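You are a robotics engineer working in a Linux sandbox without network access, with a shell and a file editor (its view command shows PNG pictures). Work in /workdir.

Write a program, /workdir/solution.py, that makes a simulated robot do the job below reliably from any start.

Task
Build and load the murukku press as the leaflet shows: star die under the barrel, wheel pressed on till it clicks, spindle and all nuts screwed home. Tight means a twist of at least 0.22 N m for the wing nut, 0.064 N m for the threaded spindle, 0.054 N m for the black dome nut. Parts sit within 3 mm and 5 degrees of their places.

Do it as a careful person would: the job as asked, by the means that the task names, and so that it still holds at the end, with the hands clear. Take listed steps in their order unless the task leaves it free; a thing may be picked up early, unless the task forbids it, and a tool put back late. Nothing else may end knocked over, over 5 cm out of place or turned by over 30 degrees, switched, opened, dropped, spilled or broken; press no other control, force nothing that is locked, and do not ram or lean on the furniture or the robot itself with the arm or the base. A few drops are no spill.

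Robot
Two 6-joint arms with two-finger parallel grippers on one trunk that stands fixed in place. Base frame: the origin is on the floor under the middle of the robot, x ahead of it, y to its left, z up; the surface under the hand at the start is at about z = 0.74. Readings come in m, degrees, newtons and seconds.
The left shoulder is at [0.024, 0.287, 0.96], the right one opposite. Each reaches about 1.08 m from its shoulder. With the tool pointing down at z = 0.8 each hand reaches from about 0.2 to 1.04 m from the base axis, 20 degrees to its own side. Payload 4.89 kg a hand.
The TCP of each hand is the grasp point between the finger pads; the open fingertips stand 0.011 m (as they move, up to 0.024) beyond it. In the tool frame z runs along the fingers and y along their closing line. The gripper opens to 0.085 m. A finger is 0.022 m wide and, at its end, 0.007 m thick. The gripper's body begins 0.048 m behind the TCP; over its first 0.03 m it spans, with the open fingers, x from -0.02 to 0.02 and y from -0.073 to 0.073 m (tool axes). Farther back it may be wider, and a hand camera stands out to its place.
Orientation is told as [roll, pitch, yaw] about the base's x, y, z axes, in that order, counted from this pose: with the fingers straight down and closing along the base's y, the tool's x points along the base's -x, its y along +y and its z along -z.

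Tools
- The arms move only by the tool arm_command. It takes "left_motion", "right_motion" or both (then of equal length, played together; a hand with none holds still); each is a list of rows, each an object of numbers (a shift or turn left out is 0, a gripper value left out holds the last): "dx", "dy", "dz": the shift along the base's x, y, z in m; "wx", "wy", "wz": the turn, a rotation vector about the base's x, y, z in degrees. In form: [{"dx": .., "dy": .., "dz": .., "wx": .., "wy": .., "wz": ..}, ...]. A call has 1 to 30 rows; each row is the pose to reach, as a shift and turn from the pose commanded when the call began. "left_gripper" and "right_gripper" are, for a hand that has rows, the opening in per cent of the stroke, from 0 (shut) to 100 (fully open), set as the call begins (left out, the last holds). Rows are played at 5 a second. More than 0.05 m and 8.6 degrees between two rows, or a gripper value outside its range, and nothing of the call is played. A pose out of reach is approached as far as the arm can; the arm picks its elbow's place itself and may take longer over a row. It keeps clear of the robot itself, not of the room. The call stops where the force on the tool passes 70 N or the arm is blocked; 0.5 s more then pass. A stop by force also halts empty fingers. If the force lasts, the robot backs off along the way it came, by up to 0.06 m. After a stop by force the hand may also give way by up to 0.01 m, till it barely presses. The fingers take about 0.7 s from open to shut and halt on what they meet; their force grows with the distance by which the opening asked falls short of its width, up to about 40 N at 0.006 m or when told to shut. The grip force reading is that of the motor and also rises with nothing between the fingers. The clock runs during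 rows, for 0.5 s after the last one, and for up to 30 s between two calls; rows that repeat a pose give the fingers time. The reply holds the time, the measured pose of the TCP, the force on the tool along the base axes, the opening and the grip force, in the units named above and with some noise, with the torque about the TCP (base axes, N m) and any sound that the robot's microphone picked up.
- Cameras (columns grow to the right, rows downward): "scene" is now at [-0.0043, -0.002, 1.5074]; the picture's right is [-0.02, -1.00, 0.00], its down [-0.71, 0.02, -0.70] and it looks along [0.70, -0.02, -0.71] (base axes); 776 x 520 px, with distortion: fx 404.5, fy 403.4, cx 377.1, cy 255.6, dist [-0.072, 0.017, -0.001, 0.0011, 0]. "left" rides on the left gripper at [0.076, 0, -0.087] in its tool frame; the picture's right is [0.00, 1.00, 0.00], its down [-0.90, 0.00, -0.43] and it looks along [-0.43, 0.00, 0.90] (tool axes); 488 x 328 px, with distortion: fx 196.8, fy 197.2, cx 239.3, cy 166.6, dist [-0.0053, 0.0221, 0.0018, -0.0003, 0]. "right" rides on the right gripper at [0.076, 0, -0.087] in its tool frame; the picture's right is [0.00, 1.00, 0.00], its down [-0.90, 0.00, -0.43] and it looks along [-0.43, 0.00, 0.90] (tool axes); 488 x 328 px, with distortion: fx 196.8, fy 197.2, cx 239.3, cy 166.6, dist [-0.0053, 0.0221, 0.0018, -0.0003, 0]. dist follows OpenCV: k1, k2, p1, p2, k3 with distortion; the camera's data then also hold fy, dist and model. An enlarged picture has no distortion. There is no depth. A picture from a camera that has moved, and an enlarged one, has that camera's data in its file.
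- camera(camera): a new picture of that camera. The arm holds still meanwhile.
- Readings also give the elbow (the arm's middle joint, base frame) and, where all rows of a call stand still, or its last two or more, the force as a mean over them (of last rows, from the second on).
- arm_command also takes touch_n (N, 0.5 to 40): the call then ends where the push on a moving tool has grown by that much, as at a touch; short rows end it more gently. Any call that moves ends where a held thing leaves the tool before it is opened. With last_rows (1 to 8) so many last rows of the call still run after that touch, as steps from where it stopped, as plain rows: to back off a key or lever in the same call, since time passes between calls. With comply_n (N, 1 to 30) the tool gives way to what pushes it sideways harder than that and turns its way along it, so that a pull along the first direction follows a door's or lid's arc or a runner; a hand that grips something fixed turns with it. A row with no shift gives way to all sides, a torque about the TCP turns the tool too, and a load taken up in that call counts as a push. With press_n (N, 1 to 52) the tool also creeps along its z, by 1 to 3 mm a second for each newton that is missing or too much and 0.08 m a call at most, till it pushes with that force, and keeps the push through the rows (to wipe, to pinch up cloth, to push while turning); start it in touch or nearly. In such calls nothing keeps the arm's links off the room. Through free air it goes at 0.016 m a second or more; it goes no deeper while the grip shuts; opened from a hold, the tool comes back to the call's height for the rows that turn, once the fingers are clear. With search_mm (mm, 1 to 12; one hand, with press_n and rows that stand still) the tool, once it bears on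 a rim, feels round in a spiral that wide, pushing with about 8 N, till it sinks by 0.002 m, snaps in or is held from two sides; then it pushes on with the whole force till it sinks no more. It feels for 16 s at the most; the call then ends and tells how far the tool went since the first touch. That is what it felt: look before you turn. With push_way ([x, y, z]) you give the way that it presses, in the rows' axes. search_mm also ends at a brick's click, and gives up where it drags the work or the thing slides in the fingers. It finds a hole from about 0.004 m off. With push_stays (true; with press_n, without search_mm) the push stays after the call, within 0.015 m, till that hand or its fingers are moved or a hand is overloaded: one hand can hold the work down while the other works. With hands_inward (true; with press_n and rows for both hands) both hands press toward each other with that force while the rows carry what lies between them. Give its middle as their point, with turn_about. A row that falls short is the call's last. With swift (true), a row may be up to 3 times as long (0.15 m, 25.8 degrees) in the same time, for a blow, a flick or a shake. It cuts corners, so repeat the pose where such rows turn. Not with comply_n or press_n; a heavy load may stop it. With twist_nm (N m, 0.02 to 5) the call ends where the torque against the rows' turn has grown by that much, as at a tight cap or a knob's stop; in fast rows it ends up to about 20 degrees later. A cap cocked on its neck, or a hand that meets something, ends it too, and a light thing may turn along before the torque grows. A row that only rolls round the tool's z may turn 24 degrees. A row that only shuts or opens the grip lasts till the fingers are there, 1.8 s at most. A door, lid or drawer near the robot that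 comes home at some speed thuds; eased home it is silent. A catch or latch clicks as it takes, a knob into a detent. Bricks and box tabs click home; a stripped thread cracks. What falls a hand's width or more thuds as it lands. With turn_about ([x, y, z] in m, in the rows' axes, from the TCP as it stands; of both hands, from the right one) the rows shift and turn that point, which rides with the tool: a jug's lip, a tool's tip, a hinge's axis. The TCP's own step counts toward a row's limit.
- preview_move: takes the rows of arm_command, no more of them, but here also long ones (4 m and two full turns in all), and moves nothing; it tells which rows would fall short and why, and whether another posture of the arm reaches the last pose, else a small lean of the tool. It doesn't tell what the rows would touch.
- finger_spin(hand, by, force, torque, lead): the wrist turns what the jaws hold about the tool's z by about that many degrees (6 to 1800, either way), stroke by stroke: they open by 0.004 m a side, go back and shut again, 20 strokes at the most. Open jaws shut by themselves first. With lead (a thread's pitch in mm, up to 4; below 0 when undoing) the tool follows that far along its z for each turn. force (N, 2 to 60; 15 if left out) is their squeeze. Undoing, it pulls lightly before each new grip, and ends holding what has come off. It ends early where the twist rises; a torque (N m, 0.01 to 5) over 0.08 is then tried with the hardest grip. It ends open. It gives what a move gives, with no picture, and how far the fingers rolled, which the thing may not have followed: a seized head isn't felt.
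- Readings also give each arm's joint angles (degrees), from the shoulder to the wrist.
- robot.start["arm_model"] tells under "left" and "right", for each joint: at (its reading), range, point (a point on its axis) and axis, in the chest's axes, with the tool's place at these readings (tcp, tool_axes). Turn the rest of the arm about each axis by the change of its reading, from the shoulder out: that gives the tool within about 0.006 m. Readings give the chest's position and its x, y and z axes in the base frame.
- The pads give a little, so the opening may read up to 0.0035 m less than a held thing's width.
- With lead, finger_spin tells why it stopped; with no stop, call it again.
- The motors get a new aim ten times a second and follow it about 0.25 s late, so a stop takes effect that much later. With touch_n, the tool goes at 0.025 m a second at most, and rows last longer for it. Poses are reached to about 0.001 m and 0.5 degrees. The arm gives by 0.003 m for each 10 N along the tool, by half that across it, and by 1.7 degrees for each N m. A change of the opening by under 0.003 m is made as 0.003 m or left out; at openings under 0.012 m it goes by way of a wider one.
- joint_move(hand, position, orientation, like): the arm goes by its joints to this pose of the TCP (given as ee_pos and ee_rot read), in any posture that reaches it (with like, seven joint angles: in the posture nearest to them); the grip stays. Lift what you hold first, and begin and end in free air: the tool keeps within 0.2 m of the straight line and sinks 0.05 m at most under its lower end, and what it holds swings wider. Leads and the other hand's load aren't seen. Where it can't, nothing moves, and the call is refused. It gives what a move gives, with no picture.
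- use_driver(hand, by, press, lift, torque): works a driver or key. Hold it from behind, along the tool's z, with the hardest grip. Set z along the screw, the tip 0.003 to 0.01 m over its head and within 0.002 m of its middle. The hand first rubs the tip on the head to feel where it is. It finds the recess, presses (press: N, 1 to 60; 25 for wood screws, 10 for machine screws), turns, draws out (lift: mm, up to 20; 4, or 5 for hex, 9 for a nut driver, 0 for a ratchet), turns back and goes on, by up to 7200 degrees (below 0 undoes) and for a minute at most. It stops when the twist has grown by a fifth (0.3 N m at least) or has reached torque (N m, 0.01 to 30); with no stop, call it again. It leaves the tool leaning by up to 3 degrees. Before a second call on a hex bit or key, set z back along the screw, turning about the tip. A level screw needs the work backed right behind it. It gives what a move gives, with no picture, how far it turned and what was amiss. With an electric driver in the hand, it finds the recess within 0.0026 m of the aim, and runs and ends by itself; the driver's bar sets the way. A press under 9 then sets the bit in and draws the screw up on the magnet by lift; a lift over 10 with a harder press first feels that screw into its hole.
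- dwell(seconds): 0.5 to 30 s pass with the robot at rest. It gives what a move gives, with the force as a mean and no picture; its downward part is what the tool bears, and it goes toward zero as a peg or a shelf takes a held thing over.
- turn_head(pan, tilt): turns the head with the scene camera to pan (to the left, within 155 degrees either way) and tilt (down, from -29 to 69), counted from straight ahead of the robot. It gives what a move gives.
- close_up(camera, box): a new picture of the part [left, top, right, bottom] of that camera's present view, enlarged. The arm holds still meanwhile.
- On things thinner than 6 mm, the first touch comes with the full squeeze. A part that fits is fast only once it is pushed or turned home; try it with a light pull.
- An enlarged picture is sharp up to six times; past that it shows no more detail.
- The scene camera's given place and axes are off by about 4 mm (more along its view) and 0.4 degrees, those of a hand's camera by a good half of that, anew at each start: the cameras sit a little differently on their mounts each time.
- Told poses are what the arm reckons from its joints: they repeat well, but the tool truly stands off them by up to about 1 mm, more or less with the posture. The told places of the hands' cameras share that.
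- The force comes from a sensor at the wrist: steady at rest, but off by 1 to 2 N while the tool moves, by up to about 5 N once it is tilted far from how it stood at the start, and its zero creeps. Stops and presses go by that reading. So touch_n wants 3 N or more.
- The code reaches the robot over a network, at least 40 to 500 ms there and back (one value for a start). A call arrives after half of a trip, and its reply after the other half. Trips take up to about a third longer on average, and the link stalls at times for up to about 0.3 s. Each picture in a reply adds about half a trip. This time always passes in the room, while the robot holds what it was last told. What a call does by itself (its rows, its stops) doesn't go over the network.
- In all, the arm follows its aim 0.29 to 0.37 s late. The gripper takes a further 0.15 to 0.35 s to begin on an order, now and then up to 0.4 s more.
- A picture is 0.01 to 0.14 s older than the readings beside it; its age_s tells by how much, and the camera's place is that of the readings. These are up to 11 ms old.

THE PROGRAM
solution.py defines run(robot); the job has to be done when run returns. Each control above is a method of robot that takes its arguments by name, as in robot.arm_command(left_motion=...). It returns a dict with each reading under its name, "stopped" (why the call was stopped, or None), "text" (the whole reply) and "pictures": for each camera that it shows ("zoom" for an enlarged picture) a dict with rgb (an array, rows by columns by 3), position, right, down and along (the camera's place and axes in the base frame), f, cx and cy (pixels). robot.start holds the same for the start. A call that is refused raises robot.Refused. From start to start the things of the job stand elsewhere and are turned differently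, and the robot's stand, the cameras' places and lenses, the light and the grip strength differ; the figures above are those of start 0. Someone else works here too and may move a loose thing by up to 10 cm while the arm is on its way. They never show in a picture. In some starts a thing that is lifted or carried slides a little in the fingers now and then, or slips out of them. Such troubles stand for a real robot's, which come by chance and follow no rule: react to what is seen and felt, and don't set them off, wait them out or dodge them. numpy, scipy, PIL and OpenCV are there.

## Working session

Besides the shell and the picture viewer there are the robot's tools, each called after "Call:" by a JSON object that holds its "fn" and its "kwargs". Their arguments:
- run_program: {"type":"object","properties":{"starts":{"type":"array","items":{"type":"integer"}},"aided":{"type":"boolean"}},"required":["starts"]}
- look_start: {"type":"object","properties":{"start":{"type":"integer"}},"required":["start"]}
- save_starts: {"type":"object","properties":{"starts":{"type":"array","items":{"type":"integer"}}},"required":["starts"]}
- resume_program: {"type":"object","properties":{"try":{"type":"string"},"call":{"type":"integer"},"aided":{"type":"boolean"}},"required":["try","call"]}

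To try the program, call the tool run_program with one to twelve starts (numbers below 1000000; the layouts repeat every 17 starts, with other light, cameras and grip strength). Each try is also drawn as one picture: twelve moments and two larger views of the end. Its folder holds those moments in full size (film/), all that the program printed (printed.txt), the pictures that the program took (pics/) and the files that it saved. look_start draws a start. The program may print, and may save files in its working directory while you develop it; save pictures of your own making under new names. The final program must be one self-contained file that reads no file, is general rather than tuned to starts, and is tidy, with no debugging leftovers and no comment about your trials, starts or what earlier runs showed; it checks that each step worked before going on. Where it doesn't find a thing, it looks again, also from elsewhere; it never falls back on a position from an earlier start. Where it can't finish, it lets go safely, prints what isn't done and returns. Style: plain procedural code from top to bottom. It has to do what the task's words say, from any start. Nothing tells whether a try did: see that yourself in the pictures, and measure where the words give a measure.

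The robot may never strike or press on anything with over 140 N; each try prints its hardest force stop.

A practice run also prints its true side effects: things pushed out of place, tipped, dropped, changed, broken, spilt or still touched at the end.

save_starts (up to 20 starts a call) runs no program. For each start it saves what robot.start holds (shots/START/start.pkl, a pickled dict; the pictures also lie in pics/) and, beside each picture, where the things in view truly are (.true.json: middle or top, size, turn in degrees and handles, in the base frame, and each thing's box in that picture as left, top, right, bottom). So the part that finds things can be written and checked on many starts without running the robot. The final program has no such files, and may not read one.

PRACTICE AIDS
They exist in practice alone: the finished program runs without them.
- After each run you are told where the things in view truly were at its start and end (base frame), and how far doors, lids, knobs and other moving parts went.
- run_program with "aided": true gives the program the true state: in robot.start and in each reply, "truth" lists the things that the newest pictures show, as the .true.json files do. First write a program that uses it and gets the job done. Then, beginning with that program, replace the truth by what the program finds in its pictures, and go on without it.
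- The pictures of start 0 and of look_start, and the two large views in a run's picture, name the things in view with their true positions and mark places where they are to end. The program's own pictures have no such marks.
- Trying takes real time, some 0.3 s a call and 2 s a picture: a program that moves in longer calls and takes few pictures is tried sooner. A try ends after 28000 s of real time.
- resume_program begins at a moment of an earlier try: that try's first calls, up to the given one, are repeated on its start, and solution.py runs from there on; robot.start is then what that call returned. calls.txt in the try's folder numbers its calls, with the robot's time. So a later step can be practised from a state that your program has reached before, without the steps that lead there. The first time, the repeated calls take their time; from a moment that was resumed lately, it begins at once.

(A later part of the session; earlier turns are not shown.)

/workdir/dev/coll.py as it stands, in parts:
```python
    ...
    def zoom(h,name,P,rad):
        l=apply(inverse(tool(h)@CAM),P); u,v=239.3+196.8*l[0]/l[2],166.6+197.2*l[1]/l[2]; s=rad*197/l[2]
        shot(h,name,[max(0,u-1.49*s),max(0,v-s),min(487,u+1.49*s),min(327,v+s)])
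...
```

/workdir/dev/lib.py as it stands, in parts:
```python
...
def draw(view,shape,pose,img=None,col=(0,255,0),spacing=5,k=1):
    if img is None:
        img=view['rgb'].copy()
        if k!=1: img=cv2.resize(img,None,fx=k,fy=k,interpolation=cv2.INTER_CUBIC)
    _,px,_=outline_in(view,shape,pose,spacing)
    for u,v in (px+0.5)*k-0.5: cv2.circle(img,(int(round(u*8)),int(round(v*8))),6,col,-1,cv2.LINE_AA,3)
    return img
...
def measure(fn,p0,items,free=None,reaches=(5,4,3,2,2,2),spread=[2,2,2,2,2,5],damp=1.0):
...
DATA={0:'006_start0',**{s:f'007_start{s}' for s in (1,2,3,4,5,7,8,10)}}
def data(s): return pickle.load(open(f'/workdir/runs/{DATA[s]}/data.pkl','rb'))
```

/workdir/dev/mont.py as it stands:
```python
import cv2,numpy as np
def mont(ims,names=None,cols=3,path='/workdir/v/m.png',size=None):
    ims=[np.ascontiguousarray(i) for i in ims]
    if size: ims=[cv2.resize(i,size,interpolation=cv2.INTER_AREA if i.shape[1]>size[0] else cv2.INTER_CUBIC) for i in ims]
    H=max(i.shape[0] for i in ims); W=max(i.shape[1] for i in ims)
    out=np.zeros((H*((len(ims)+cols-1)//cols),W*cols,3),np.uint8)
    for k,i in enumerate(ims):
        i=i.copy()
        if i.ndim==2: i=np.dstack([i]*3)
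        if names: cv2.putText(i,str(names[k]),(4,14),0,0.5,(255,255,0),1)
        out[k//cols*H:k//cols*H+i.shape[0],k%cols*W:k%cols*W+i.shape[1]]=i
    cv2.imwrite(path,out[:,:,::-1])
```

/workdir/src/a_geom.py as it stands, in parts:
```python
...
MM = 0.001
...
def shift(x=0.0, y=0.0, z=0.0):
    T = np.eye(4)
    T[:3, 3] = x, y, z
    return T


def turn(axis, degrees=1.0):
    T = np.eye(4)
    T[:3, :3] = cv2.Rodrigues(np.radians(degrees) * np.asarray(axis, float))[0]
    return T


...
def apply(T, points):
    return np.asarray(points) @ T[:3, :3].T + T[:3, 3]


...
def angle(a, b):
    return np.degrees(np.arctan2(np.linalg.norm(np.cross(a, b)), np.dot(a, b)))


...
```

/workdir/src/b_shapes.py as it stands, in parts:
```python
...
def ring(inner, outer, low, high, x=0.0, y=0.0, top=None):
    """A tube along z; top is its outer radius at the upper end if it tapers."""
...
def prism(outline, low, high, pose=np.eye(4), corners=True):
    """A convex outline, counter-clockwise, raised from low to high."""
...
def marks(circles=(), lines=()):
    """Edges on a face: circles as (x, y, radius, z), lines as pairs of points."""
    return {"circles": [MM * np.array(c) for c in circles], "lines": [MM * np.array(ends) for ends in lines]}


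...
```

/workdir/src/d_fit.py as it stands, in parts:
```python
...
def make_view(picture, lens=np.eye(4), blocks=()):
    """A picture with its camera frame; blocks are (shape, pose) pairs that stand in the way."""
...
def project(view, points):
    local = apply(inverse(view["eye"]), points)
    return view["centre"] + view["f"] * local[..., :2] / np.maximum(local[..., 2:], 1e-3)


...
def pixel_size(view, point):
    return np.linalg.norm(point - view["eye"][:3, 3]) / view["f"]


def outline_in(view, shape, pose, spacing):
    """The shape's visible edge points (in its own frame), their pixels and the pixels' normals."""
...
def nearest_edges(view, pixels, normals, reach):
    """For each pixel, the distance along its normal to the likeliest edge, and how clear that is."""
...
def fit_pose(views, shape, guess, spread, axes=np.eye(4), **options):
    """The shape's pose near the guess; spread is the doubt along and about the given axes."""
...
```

View /workdir/start0/pics/000_scene.png

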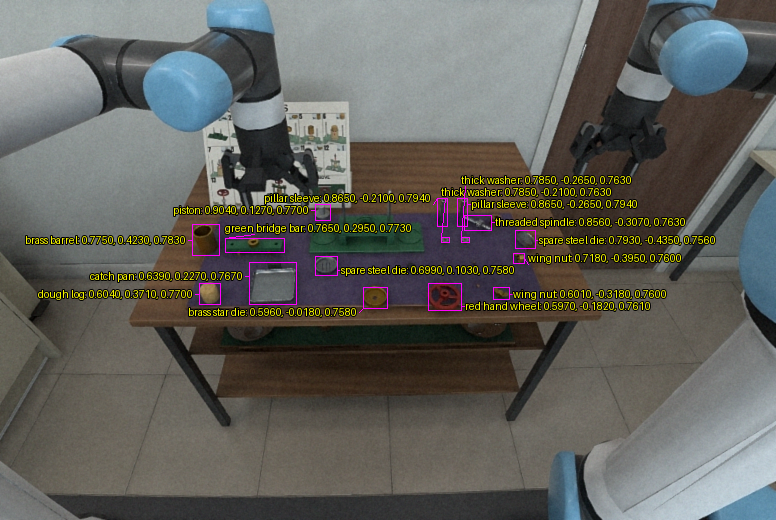

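```bash
cd /workdir && ls runs/004_start0/pics runs/003_start0/pics | head -60; cat > /tmp/a.py <<'E'
exec(open('/workdir/dev/lib.py').read())
d=data(0)
ks=[k for k in d if '|' in k]
mont([d[k]['rgb'] for k in ks],ks,cols=5,size=(366,245))
print(len(ks))
E
python3 /tmp/a.py
```

```text
runs/003_start0/pics:
000_left.json
000_left.png
000_right.json
000_right.png
000_scene.json
000_scene.png
002_scene.json
002_scene.png
003_zoom.json
003_zoom.png
004_zoom.json
004_zoom.png
005_zoom.json
005_zoom.png
006_zoom.json
006_zoom.png
007_zoom.json
007_zoom.png
008_zoom.json
008_zoom.png
009_zoom.json
009_zoom.png
010_zoom.json
010_zoom.png
011_zoom.json
011_zoom.png
012_zoom.json
012_zoom.png

runs/004_start0/pics:
000_left.json
000_left.png
000_right.json
000_right.png
000_scene.json
000_scene.png
003_zoom.json
003_zoom.png
006_zoom.json
006_zoom.png
008_zoom.json
008_zoom.png
010_zoom.json
010_zoom.png
013_zoom.json
013_zoom.png
015_zoom.json
015_zoom.png
017_zoom.json
017_zoom.png
020_zoom.json
020_zoom.png
022_zoom.json
022_zoom.png
024_zoom.json
024_zoom.png
027_zoom.json
027_zoom.png
029_zoom.json
28
```

View /workdir/v/m.png

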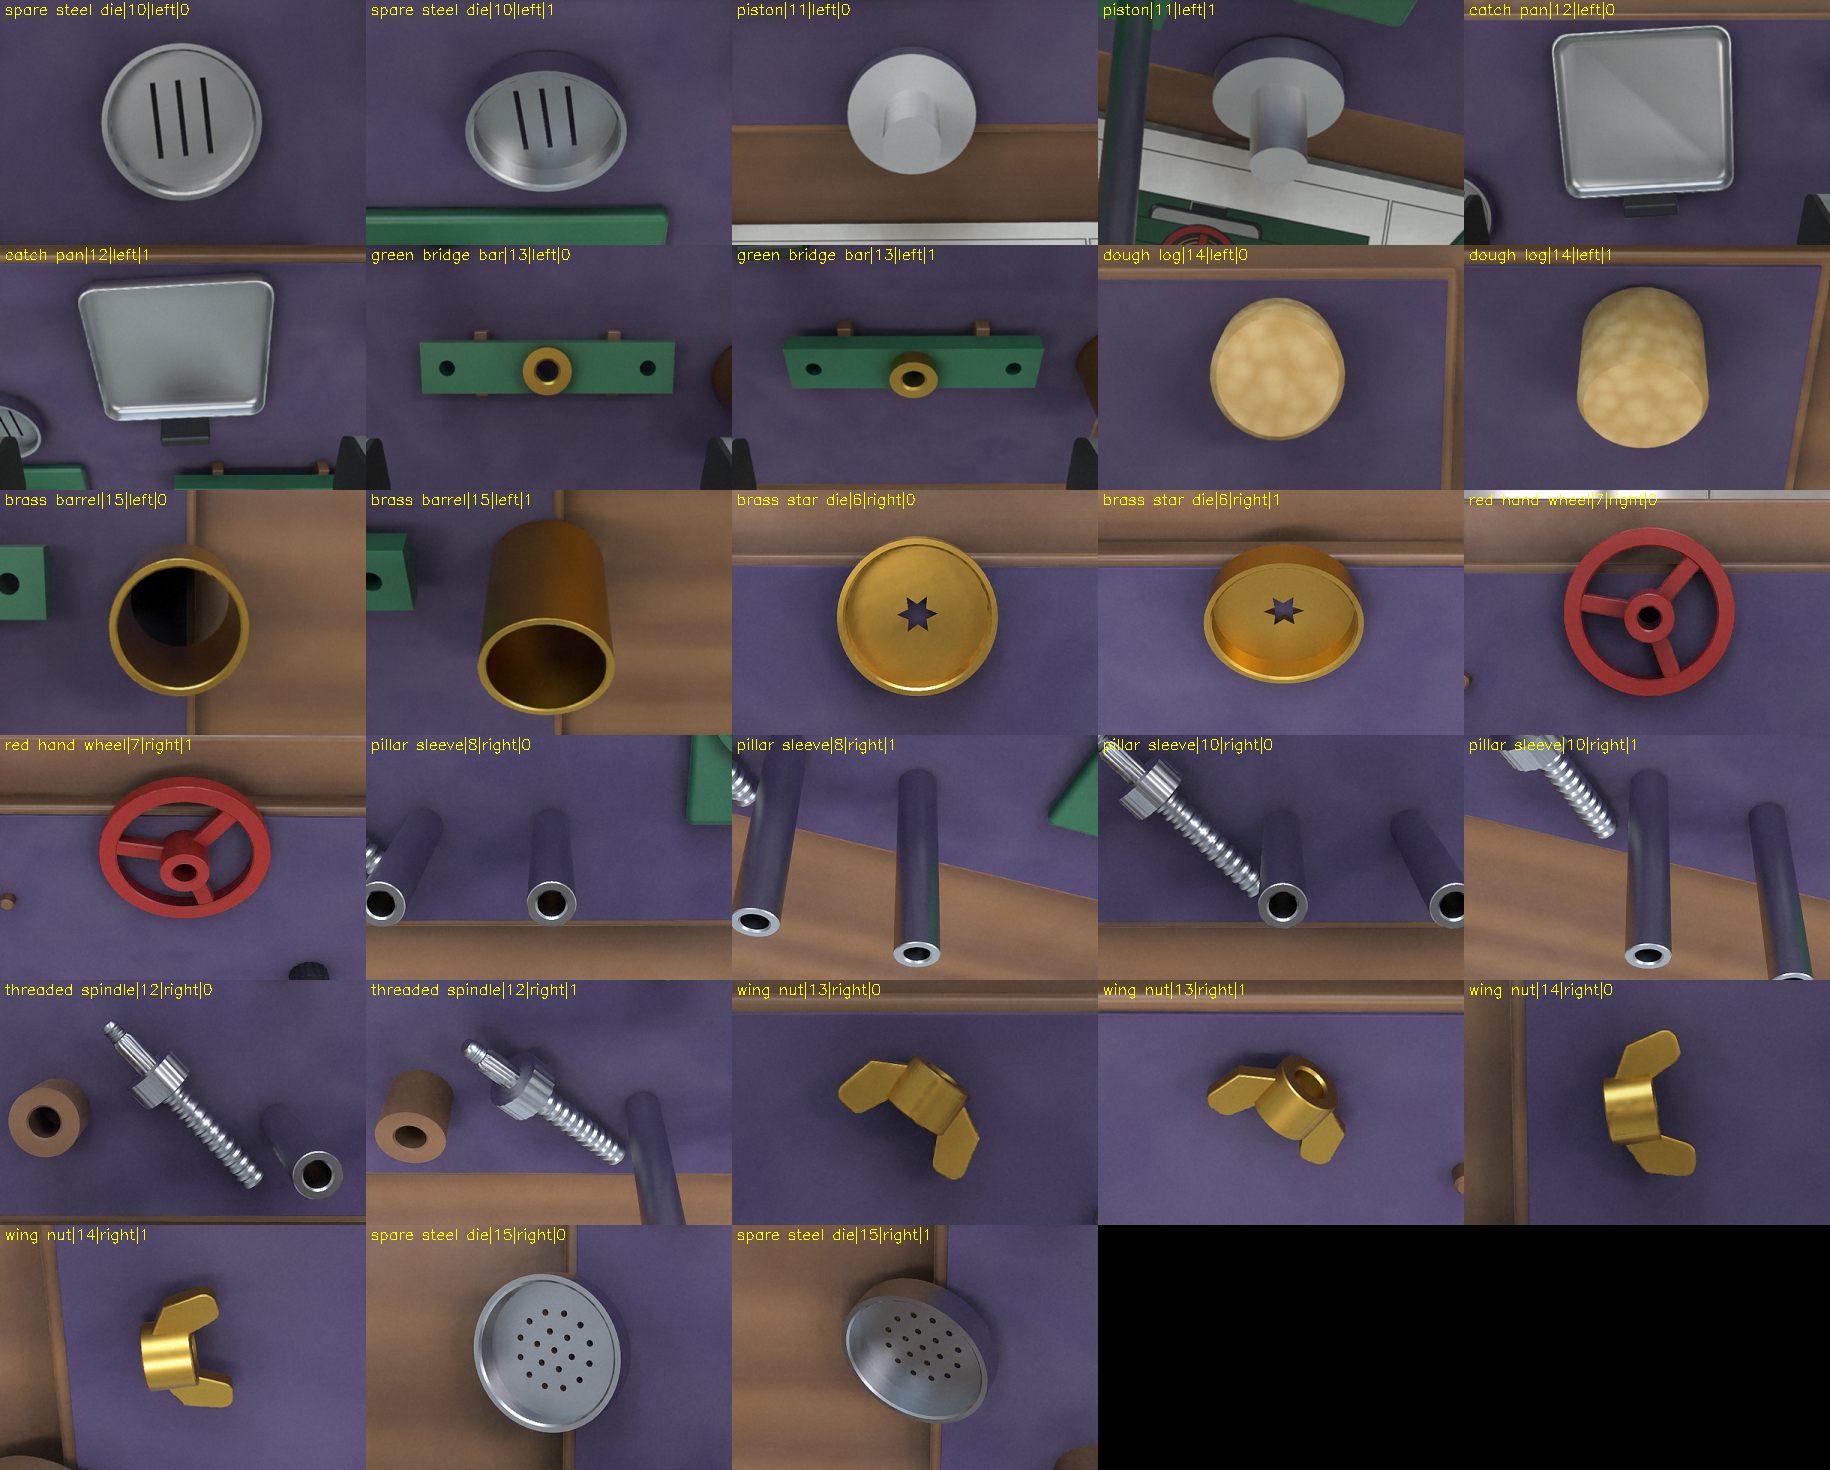

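```bash
cd /workdir && python3 - <<'E'
import sys; sys.path.insert(0,'dev')
from mont import mont; import cv2,glob
fs=sorted(glob.glob('runs/003_start0/pics/*zoom.png'))
mont([cv2.imread(f)[:,:,::-1] for f in fs[:6]],[f[-12:] for f in fs],cols=2)
E
```

```text
(no output)
```

View /workdir/v/m.png

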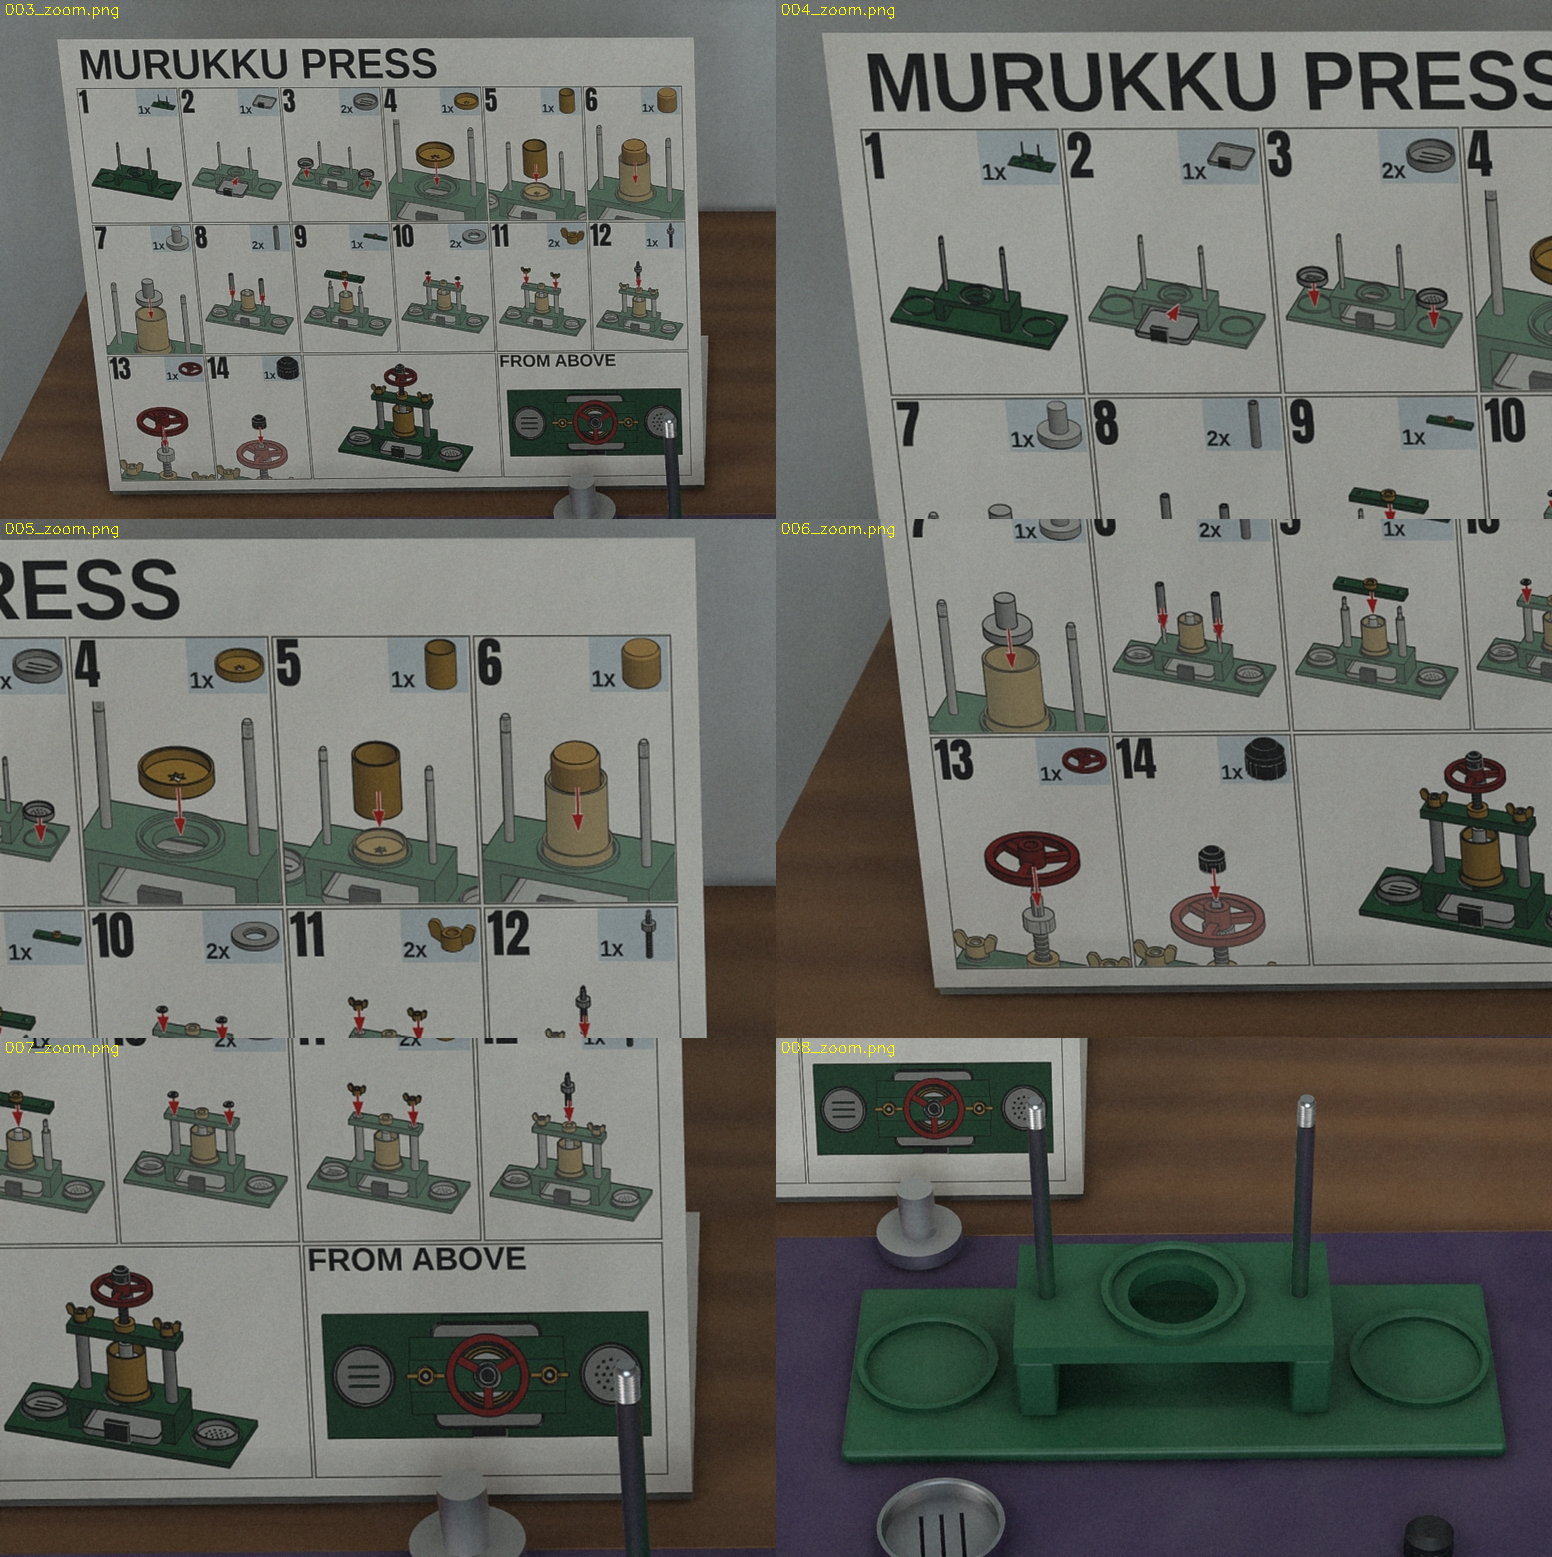

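```bash
cd /workdir && cat >> src/d_fit.py <<'E'
def edge_field(view, scale):
    """The picture's edges, shrunk by scale, as two channels: cosine and sine of twice their angle."""
    tone = cv2.resize(view["tone"], None, fx=1 / scale, fy=1 / scale, interpolation=cv2.INTER_AREA)
    gx, gy = (cv2.Sobel(tone, cv2.CV_32F, *order, scale=0.25) for order in ((1, 0), (0, 1)))
    xx, yy, xy = np.sum(gx * gx, 2), np.sum(gy * gy, 2), np.sum(gx * gy, 2)
    return cv2.GaussianBlur(np.dstack([xx - yy, 2 * xy]) / (xx + yy + 0.15 ** 2)[..., None], (0, 0), 0.7)


def best_shifts(views, shape, guesses, offsets, grain):
    """For each guess, the offset at which its edges agree best with the pictures: (score, pose), best first."""
    middle = np.mean([guess[:3, 3] for guess in guesses], 0)
    scores = np.zeros((len(guesses), len(offsets)))
    for view in views:
        scale = max(grain / pixel_size(view, middle), 1.0)
        moves = np.round((project(view, middle + offsets) - project(view, middle)) / scale).astype(int)
        span = np.abs(moves).max()
        field = np.pad(edge_field(view, scale), ((span + 1,) * 2, (span + 1,) * 2, (0, 0)))
        windows = np.lib.stride_tricks.sliding_window_view(field, (2 * span + 1,) * 2, (0, 1))
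        for score, guess in zip(scores, guesses):
            _, pixels, n = outline_in(view, shape, guess, 2.5 * scale)
            u, v = ((pixels + 0.5) / scale + 1).astype(int).T
            wanted = np.c_[n[:, 0] ** 2 - n[:, 1] ** 2, 2 * n[:, 0] * n[:, 1]].astype(np.float32)
            score += np.tensordot(wanted, windows[v, u], 2)[span + moves[:, 1], span + moves[:, 0]] - 0.15 * len(n)
    found = [(score.max(), shift(*offsets[score.argmax()]) @ guess) for score, guess in zip(scores, guesses)]
    return sorted(found, key=lambda pair: -pair[0])


def grid(x, y, z, step):
    """Offsets (given in mm) that fill a box round zero."""
    sides = [step * np.arange(-round(half / step), round(half / step) + 1) for half in (x, y, z)]
    return MM * np.array(list(itertools.product(*sides)))


def agreement(views, shape, pose):
    """The length of edge (mm) that the pictures confirm, less a part of what they don't, and its share."""
    found = total = 0.0
    for view in views:
        points, pixels, normals = outline_in(view, shape, pose, 4)
        if len(points):
            miss, clear = nearest_edges(view, pixels, normals, 2)
            length = 4 * pixel_size(view, pose[:3, 3]) / MM
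            found += length * np.sum(clear * np.exp(-0.5 * (miss / 1.2) ** 2))
            total += length * len(points)
    return found - 0.4 * total, found / max(total, 1e-9)


def locate(views, shape, guesses, offsets, grain=MM, tries=5, spread=(3, 3, 3, 8, 8, 8)):
    """The pose, out of the guesses shifted by the offsets and refined, that fits best: (pose, score, share)."""
    coarse = min(max(2.5 * grain / pixel_size(views[0], guesses[0][:3, 3]), 3), 12)
    reaches = np.geomspace(coarse, 2, 7)
    results = []
    for _, guess in best_shifts(views, shape, guesses, offsets, grain)[:tries]:
        pose = fit_pose(views, shape, guess, spread, reaches=reaches)[0]
        results.append((pose, *agreement(views, shape, pose)))
    return max(results, key=lambda result: result[1])


E
cat > dev/parts0.py <<'E'
# parametric shapes for measuring
import inspect
def P0(f): return {k:float(v.default) for k,v in inspect.signature(f).parameters.items()}
def die(ri=25.3,ro=28,h=12,fl=2): return [ring(ri,ro,0,h),ring(0,ri+.01,0,fl)]
def barrel(ri=21.5,ro=24.5,h=62): return [ring(ri,ro,0,h)]
def dough(r=19.5,h=36,c=2,ct=17.5): return [ring(0,r,c,h-c),ring(0,r,h-c,h,top=ct),ring(0,ct,0,c,top=r)]
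def piston(r=21,t=8,s=9,h=36): return [ring(0,r,0,t),ring(0,s,t,h)]
def sleeve(ri=4.7,ro=8,h=84): return [ring(ri,ro,0,h)]
def bridge(x=15,y=73,t=12,bi=6,bo=13,bh=22,hole=4.5,hy=58): return [box(-x,x,-y,y,0,t),ring(bi,bo,t,bh),marks([(0,s*hy,hole,t) for s in (-1,1)])]
def washer(ri=4.6,ro=10,h=2.4): return [ring(ri,ro,0,h)]
def wing(ri=4,ro=8.25,h=12,t=1.7,z0=3.3,r1=15.8,z1=7.3,r2=18.2,z2=16.5,r3=17.2,z3=19,r4=13,z4=20,r5=10.8,z5=19,r6=7.3):
    o=[(7.5,z0),(r1,z1),(r2,z2),(r3,z3),(r4,z4),(r5,z5),(r6,12)]
    return [ring(ri,ro,0,h)]+[prism(o,-t,t,turn(Z,a)@turn(X,90),corners=False) for a in (0,180)]
def spindle(r=5.6,c0=59,c1=72,rc=13,rs=5,s1=90,rt=3.7,h=98): return [ring(0,r,0,c0),ring(0,rc,c0,c1),ring(0,rs,c1,s1),ring(0,rt,s1,h)]
def wheel(ri=31,ro=39,t=8,hi=5.2,ho=11,h=18,w=4,s0=1,s1=7): return [ring(ri,ro,0,t),ring(hi,ho,0,h)]+[box(10,32,-w,w,s0,s1,turn(Z,a)) for a in (0,120,240)]
def rounded(x,y,r): return [(sx*(x-r)+r*np.cos(a),sy*(y-r)+r*np.sin(a)) for k,(sx,sy) in enumerate(((1,1),(-1,1),(-1,-1),(1,-1))) for a in np.radians(90*k+np.array([0,30,60,90]))]
def pan(x=49.5,y=51.5,r=9,h=13,t0=52,t1=58,tw=16,th=30,tl=8):
    o=np.c_[rounded(x,y,r),np.full(16,h)]
    return [marks(lines=list(zip(o,np.roll(o,1,0)))),prism(rounded(x-3,y-3,r-2),0,h-1)|{'lines':[]},box(-t1,-t0,-tw,tw,tl,th)]
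FN={'spare steel die':die,'brass star die':die,'brass barrel':barrel,'dough log':dough,'piston':piston,'pillar sleeve':sleeve,'green bridge bar':bridge,'thick washer':washer,'wing nut':wing,'threaded spindle':spindle,'red hand wheel':wheel,'catch pan':pan}
E
cat > /tmp/a.py <<'E'
exec(open('/workdir/dev/lib.py').read()); exec(open('/workdir/dev/parts0.py').read())
LL=pickle.load(open('/workdir/dev/LL.pkl','rb')); bad={(1,'left'),(1,'right'),(3,'right'),(10,'left')}
out=[]
for s in DATA:
    d=data(s); groups={}
    for k in d:
        if '|' in k: groups.setdefault(k[:-2],[]).append(d[k])
    for k,ps in groups.items():
        name,_,h=k.split('|'); t=ps[0]['truth']
        if (s,h) in bad or len(ps)<2: continue
        V=[make_view(p,LL[s,h]) for p in ps]; S=FN[name](); H=t['size'][2]
        t0=time.time()
        yaws={'red hand wheel':range(0,120,20),'catch pan':range(0,360,12),'green bridge bar':[0],'wing nut':range(0,180,20)}.get(name,[0])
        if t['tilt']>45: Rs=[turn(Z,a)@turn(X,90+b) for a in range(0,360,12) for b in ((-15,0,15) if name=='threaded spindle' else (0,))]
        else: Rs=[T@turn(Z,a) for a in yaws for T in ([np.eye(4)] if t['tilt']<4 else [turn(turn(Z,b)[:3,0],t['tilt']) for b in range(0,360,45)])]
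        G=[shift(*t['centre'])@R@shift(z=-H/2) for R in Rs]
        P,sc,sh=locate(V,S,G,grid(8,8,4,1))
        print(s,k,len(G),'tilt',t['tilt'],round(angle(P[:3,2],Z),1),'err',((apply(P,[0,0,H/2])-t['centre'])*1000).round(1),round(sc),round(sh,2),round(time.time()-t0,2))
        out.append((s,name,[{k:v[k] for k in v if k!='tone'} for v in V],P,sh,t))
pickle.dump(out,open('/tmp/fits.pkl','wb'))
E
python3 /tmp/a.py | sort -k2,3 | cut -c1-110
```

```text
5 brass barrel|11|left 1 tilt 0 0.4 err [-0.2  0.   0.2] 352 0.74 0.02
7 brass barrel|13|left 1 tilt 0 0.4 err [ 0.4 -0.2  0.4] 314 0.7 0.02
8 brass barrel|13|left 1 tilt 0 0.5 err [ 0.9  0.8 -0.1] 430 0.81 0.03
2 brass barrel|14|left 1 tilt 0 0.3 err [-0.  -0.3 -1.5] 420 0.8 0.02
3 brass barrel|14|left 1 tilt 0 0.3 err [-0.   0.5 -0.1] 379 0.76 0.02
4 brass barrel|14|left 1 tilt 0 0.3 err [ 0.   1.4 -0.9] 388 0.77 0.02
0 brass barrel|15|left 1 tilt 0 0.4 err [ 0.2 -0.1  0.6] 383 0.77 0.02
0 brass star die|6|right 1 tilt 0 0.2 err [ 0.4 -0.   0.7] 291 0.66 0.03
2 brass star die|6|right 1 tilt 0 0.5 err [-0.9  1.3 -0. ] 276 0.65 0.03
3 brass star die|10|left 1 tilt 0 0.5 err [ 0.1  0.5 -0.1] 227 0.6 0.03
4 brass star die|12|left 1 tilt 0 0.5 err [ 0.   1.2 -0.2] 240 0.62 0.03
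5 brass star die|12|left 1 tilt 0 0.5 err [0.  0.  0.8] 253 0.63 0.03
7 brass star die|9|left 1 tilt 0 0.8 err [ 0.6 -0.8  0.6] 273 0.64 0.03
8 brass star die|15|left 8 tilt 25 24.8 err [0.6 0.7 0.7] 259 0.64 0.16
0 catch pan|12|left 30 tilt 0 1.7 err [-4.8  1.6  0.2] 239 0.61 0.15
2 catch pan|12|left 30 tilt 0 2.7 err [-3.5 -0.  -4.6] 127 0.51 0.15
3 catch pan|13|left 30 tilt 0 1.8 err [-0.6 -3.7 -2.6] 177 0.55 0.15
8 catch pan|14|left 30 tilt 0 0.7 err [-3.   1.6 -0.7] 480 0.81 0.16
4 catch pan|15|left 30 tilt 0 0.4 err [ 5.   1.5 -3.3] 189 0.57 0.15
5 catch pan|15|left 240 tilt 9 9.1 err [-3.2 -1.4 -5.8] 146 0.52 0.47
7 catch pan|15|left 240 tilt 10 9.8 err [-2.7 -3.1 -0.9] 392 0.75 0.47
5 dough log|10|left 1 tilt 0 0.8 err [-0.1  0.1  0.3] 228 0.61 0.03
8 dough log|11|left 1 tilt 0 1.0 err [1.  0.8 0.2] 271 0.65 0.04
0 dough log|14|left 1 tilt 0 0.7 err [-0.  -0.1  0.7] 241 0.63 0.03
7 dough log|14|left 1 tilt 0 1.2 err [ 0.5 -0.5  0.8] 142 0.53 0.03
2 dough log|15|left 30 tilt 90 89.9 err [ 0.3 -1.  -0.4] 6 0.41 0.2
3 dough log|15|left 30 tilt 90 90.0 err [0.8 0.2 0. ] 31 0.43 0.19
4 dough log|9|left 1 tilt 0 0.8 err [ 0.9  1.1 -0.8] 242 0.63 0.03
0 green bridge bar|13|left 1 tilt 0 0.5 err [-0.1 -0.2  0.7] 609 0.8 0.03
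2 green bridge bar|13|left 1 tilt 0 0.4 err [-0.6 -0.4 -1.1] 655 0.83 0.03
3 green bridge bar|12|left 1 tilt 0 0.5 err [-0.3  0.3  0.8] 572 0.77 0.03
4 green bridge bar|13|left 1 tilt 0 0.3 err [-0.1  1.1 -0.2] 583 0.78 0.03
5 green bridge bar|14|left 1 tilt 0 0.5 err [-0.2 -0.1  0.7] 445 0.69 0.03
7 green bridge bar|12|left 1 tilt 0 0.4 err [ 0.2 -0.5  1.1] 494 0.72 0.03
8 green bridge bar|12|left 1 tilt 0 0.4 err [0.6 0.7 0.4] 623 0.8 0.03
0 pillar sleeve|10|right 1 tilt 0 0.4 err [ 0.6 -0.2  0. ] 194 0.75 0.02
5 pillar sleeve|10|right 1 tilt 0 0.4 err [-0.3  0.2  0.3] 126 0.63 0.02
0 pillar sleeve|8|right 1 tilt 0 0.4 err [ 0.8 -0.   0.1] 191 0.75 0.02
10 pillar sleeve|8|right 1 tilt 0 0.4 err [ 0.1  0.8 -0.8] 123 0.62 0.02
2 pillar sleeve|8|right 1 tilt 0 0.4 err [-0.2  2.1 -0.4] 115 0.61 0.02
5 pillar sleeve|8|right 1 tilt 0 0.3 err [ 0.2  0.3 -0. ] 131 0.64 0.02
7 pillar sleeve|8|right 1 tilt 0 0.2 err [-0.3  0.3  0.1] 128 0.63 0.02
8 piston|10|left 1 tilt 0 1.0 err [0.5 0.4 3.2] 179 0.66 0.03
0 piston|11|left 1 tilt 0 1.9 err [-0.4 -0.2  2.3] 88 0.53 0.03
3 piston|11|left 1 tilt 0 2.5 err [-0.6  0.6  2.5] 158 0.63 0.02
7 piston|11|left 1 tilt 0 1.2 err [ 0.1 -0.3  2.7] 137 0.6 0.03
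5 piston|13|left 1 tilt 0 2.7 err [-0.2  0.1  2. ] 149 0.62 0.02
4 piston|8|left 8 tilt 21 19.5 err [1.5 1.6 0.2] 77 0.51 0.11
0 red hand wheel|7|right 6 tilt 0 0.0 err [ 0.7  0.  -0.3] 794 0.81 0.25
10 red hand wheel|15|right 48 tilt 18 18.2 err [-0.1  1.  -1. ] 526 0.67 0.41
2 red hand wheel|15|right 6 tilt 0 0.7 err [-0.4  1.7 -0.2] 457 0.63 0.26
4 red hand wheel|15|right 6 tilt 0 0.2 err [ 0.3  0.3 -0.2] 626 0.71 0.25
5 red hand wheel|14|right 6 tilt 0 0.4 err [-0.3  0.3 -0.1] 704 0.75 0.27
7 red hand wheel|15|right 48 tilt 14 14.2 err [-0.4  0.1  0.6] 457 0.63 0.41
8 red hand wheel|15|right 6 tilt 0 0.2 err [ 1.  -0.2  0.9] 680 0.73 0.26
0 spare steel die|10|left 1 tilt 0 0.6 err [-0.2 -0.1  1.4] 221 0.6 0.03
0 spare steel die|15|right 8 tilt 24 24.0 err [ 0.6 -0.1  0.7] 189 0.58 0.15
10 spare steel die|14|right 1 tilt 0 0.4 err [-0.3  1.   0.3] 289 0.66 0.03
2 spare steel die|11|left 1 tilt 0 0.7 err [-0.5 -0.  -0.8] 325 0.69 0.03
2 spare steel die|11|right 1 tilt 0 0.8 err [-0.4  1.   0.6] 218 0.6 0.03
3 spare steel die|9|left 1 tilt 0 0.4 err [ 0.   0.2 -0. ] 282 0.65 0.03
4 spare steel die|10|right 1 tilt 0 0.4 err [0.5 0.4 0.4] 226 0.6 0.03
4 spare steel die|11|left 1 tilt 0 0.4 err [0.2 1.1 0.1] 249 0.62 0.03
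5 spare steel die|15|right 1 tilt 0 0.1 err [-0.4  0.3  0.4] 235 0.61 0.03
5 spare steel die|6|right 1 tilt 0 0.1 err [-0.3  0.2  0.5] 251 0.63 0.03
7 spare steel die|10|left 1 tilt 0 0.3 err [ 0.4 -0.5  0.9] 204 0.58 0.03
7 spare steel die|14|right 8 tilt 22 20.6 err [-0.5 -0.2  0.2] 100 0.49 0.15
8 spare steel die|6|right 1 tilt 0 0.7 err [ 1.  -0.1  0.9] 255 0.63 0.04
8 spare steel die|8|right 1 tilt 0 0.6 err [ 0.9 -0.1  1.5] 207 0.59 0.04
8 thick washer|10|right 1 tilt 0 1.5 err [ 0.7 -0.1  1.4] 48 0.56 0.02
10 thick washer|12|right 1 tilt 0 0.4 err [-0.2  0.9 -0.1] 67 0.63 0.02
4 thick washer|12|right 1 tilt 0 1.8 err [0.2 0.6 0.5] 62 0.61 0.02
7 thick washer|12|right 1 tilt 0 0.5 err [-0.   0.3 -0. ] 51 0.57 0.02
8 thick washer|12|right 1 tilt 0 0.3 err [ 0.9 -0.   1.4] 69 0.63 0.02
2 thick washer|14|right 1 tilt 0 1.4 err [-0.5  1.7  0.3] 65 0.62 0.02
4 thick washer|14|right 1 tilt 0 1.6 err [0.1 0.3 0.8] 62 0.61 0.02
0 threaded spindle|12|right 90 tilt 83 75.8 err [-0.8 -2.  -1.6] 10 0.41 0.3
2 threaded spindle|12|right 90 tilt 83 87.9 err [ 0.   1.9 -4.8] 108 0.53 0.3
10 threaded spindle|13|right 90 tilt 76 76.0 err [ 0.4  0.  -0.5] 65 0.49 0.3
7 threaded spindle|13|right 90 tilt 97 104.4 err [-0.1  0.9  1.3] 5 0.41 0.3
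8 threaded spindle|14|right 90 tilt 83 88.7 err [-0.   0.8  3.2] -44 0.34 0.31
5 threaded spindle|7|right 90 tilt 83 90.1 err [-0.3  0.7  2.1] 14 0.42 0.3
4 threaded spindle|9|right 90 tilt 91 90.7 err [ 1.   2.  -1.9] 27 0.43 0.3
4 wing nut|10|left 30 tilt 90 92.1 err [ 0.8  1.4 -0.1] 95 0.61 0.19
10 wing nut|10|right 9 tilt 0 3.5 err [-0.5  0.8 -1.7] -37 0.32 0.15
2 wing nut|10|right 30 tilt 90 90.1 err [-0.4  1.4 -0.2] 85 0.6 0.19
7 wing nut|10|right 30 tilt 90 92.5 err [-0.   0.8  0.4] 69 0.56 0.2
5 wing nut|12|right 30 tilt 90 91.3 err [-0.3  0.5  1.1] 71 0.56 0.19
0 wing nut|13|right 30 tilt 90 89.2 err [0.7 0.2 0.4] 126 0.7 0.19
5 wing nut|13|right 30 tilt 83 85.9 err [ 0.4  0.  -4.3] 0 0.4 0.19
8 wing nut|13|right 30 tilt 90 93.9 err [ 1.2 -0.3  1.5] 107 0.64 0.2
0 wing nut|14|right 30 tilt 90 91.5 err [ 1.1 -0.3 -0.2] 131 0.7 0.19
10 wing nut|7|right 30 tilt 90 89.2 err [-0.1  0.9 -0.3] 72 0.56 0.19
2 wing nut|7|right 30 tilt 90 89.5 err [-0.3  1.3  0.7] 101 0.63 0.19
7 wing nut|7|right 30 tilt 90 91.2 err [0.5 0.  0.2] 100 0.64 0.19
8 wing nut|7|right 30 tilt 90 88.9 err [ 0.7 -0.6  2.4] 62 0.55 0.21
4 wing nut|8|right 30 tilt 90 89.6 err [0.9 1.1 0.5] 79 0.58 0.19
```

```bash
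cd /workdir && cat > /tmp/b.py <<'E'
exec(open('/workdir/dev/lib.py').read()); exec(open('/workdir/dev/parts0.py').read())
F=pickle.load(open('/tmp/fits.pkl','rb'))
def V(v): return dict(v,tone=np.log(cv2.GaussianBlur(v['rgb'].astype(np.float32), (0, 0), 0.8) + 20))
ims=[]
for name in sys.argv[1:]:
    name=[k for k in FN if name in k][0]; fn=FN[name]
    items=[[[V(v) for v in f[2]],f[3]] for f in F if f[1]==name and f[4]>0.45]
    p=P0(fn); print(name,len(items))
    p=measure(fn,p,items,reaches=(8,6,5,4,3,2,2),damp=0.5)
    S=fn(**p); print([round(agreement(i[0],S,i[1])[1],2) for i in items])
    for it in items[:1]:
        for v in it[0]:
            im=draw(v,S,it[1],k=2,spacing=7); ims.append(im[30:-30,170:-170])
mont(ims,cols=3)
E
python3 /tmp/b.py spare star barrel dough piston washer
```

```text
spare steel die 14
{'ri': 25.1, 'ro': 27.93, 'h': 10.73, 'fl': 1.75}
[np.float64(0.62), np.float64(0.67), np.float64(0.71), np.float64(0.64), np.float64(0.67), np.float64(0.67), np.float64(0.63), np.float64(0.67), np.float64(0.68), np.float64(0.66), np.float64(0.56), np.float64(0.66), np.float64(0.67), np.float64(0.72)]
brass star die 7
{'ri': 25.19, 'ro': 27.91, 'h': 10.47, 'fl': 1.45}
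[np.float64(0.73), np.float64(0.73), np.float64(0.65), np.float64(0.7), np.float64(0.71), np.float64(0.73), np.float64(0.77)]
brass barrel 7
{'ri': 21.43, 'ro': 24.59, 'h': 60.85}
[np.float64(0.8), np.float64(0.82), np.float64(0.8), np.float64(0.8), np.float64(0.79), np.float64(0.75), np.float64(0.84)]
dough log 5
{'r': 19.53, 'h': 36.21, 'c': 3.28, 'ct': 17.43}
[np.float64(0.73), np.float64(0.73), np.float64(0.73), np.float64(0.62), np.float64(0.75)]
piston 6
{'r': 21.19, 't': 8.47, 's': 8.97, 'h': 34.47}
[np.float64(0.63), np.float64(0.74), np.float64(0.8), np.float64(0.74), np.float64(0.73), np.float64(0.77)]
thick washer 7
{'ri': 4.78, 'ro': 9.92, 'h': 1.85}
[np.float64(0.7), np.float64(0.7), np.float64(0.7), np.float64(0.7), np.float64(0.61), np.float64(0.73), np.float64(0.75)]
```

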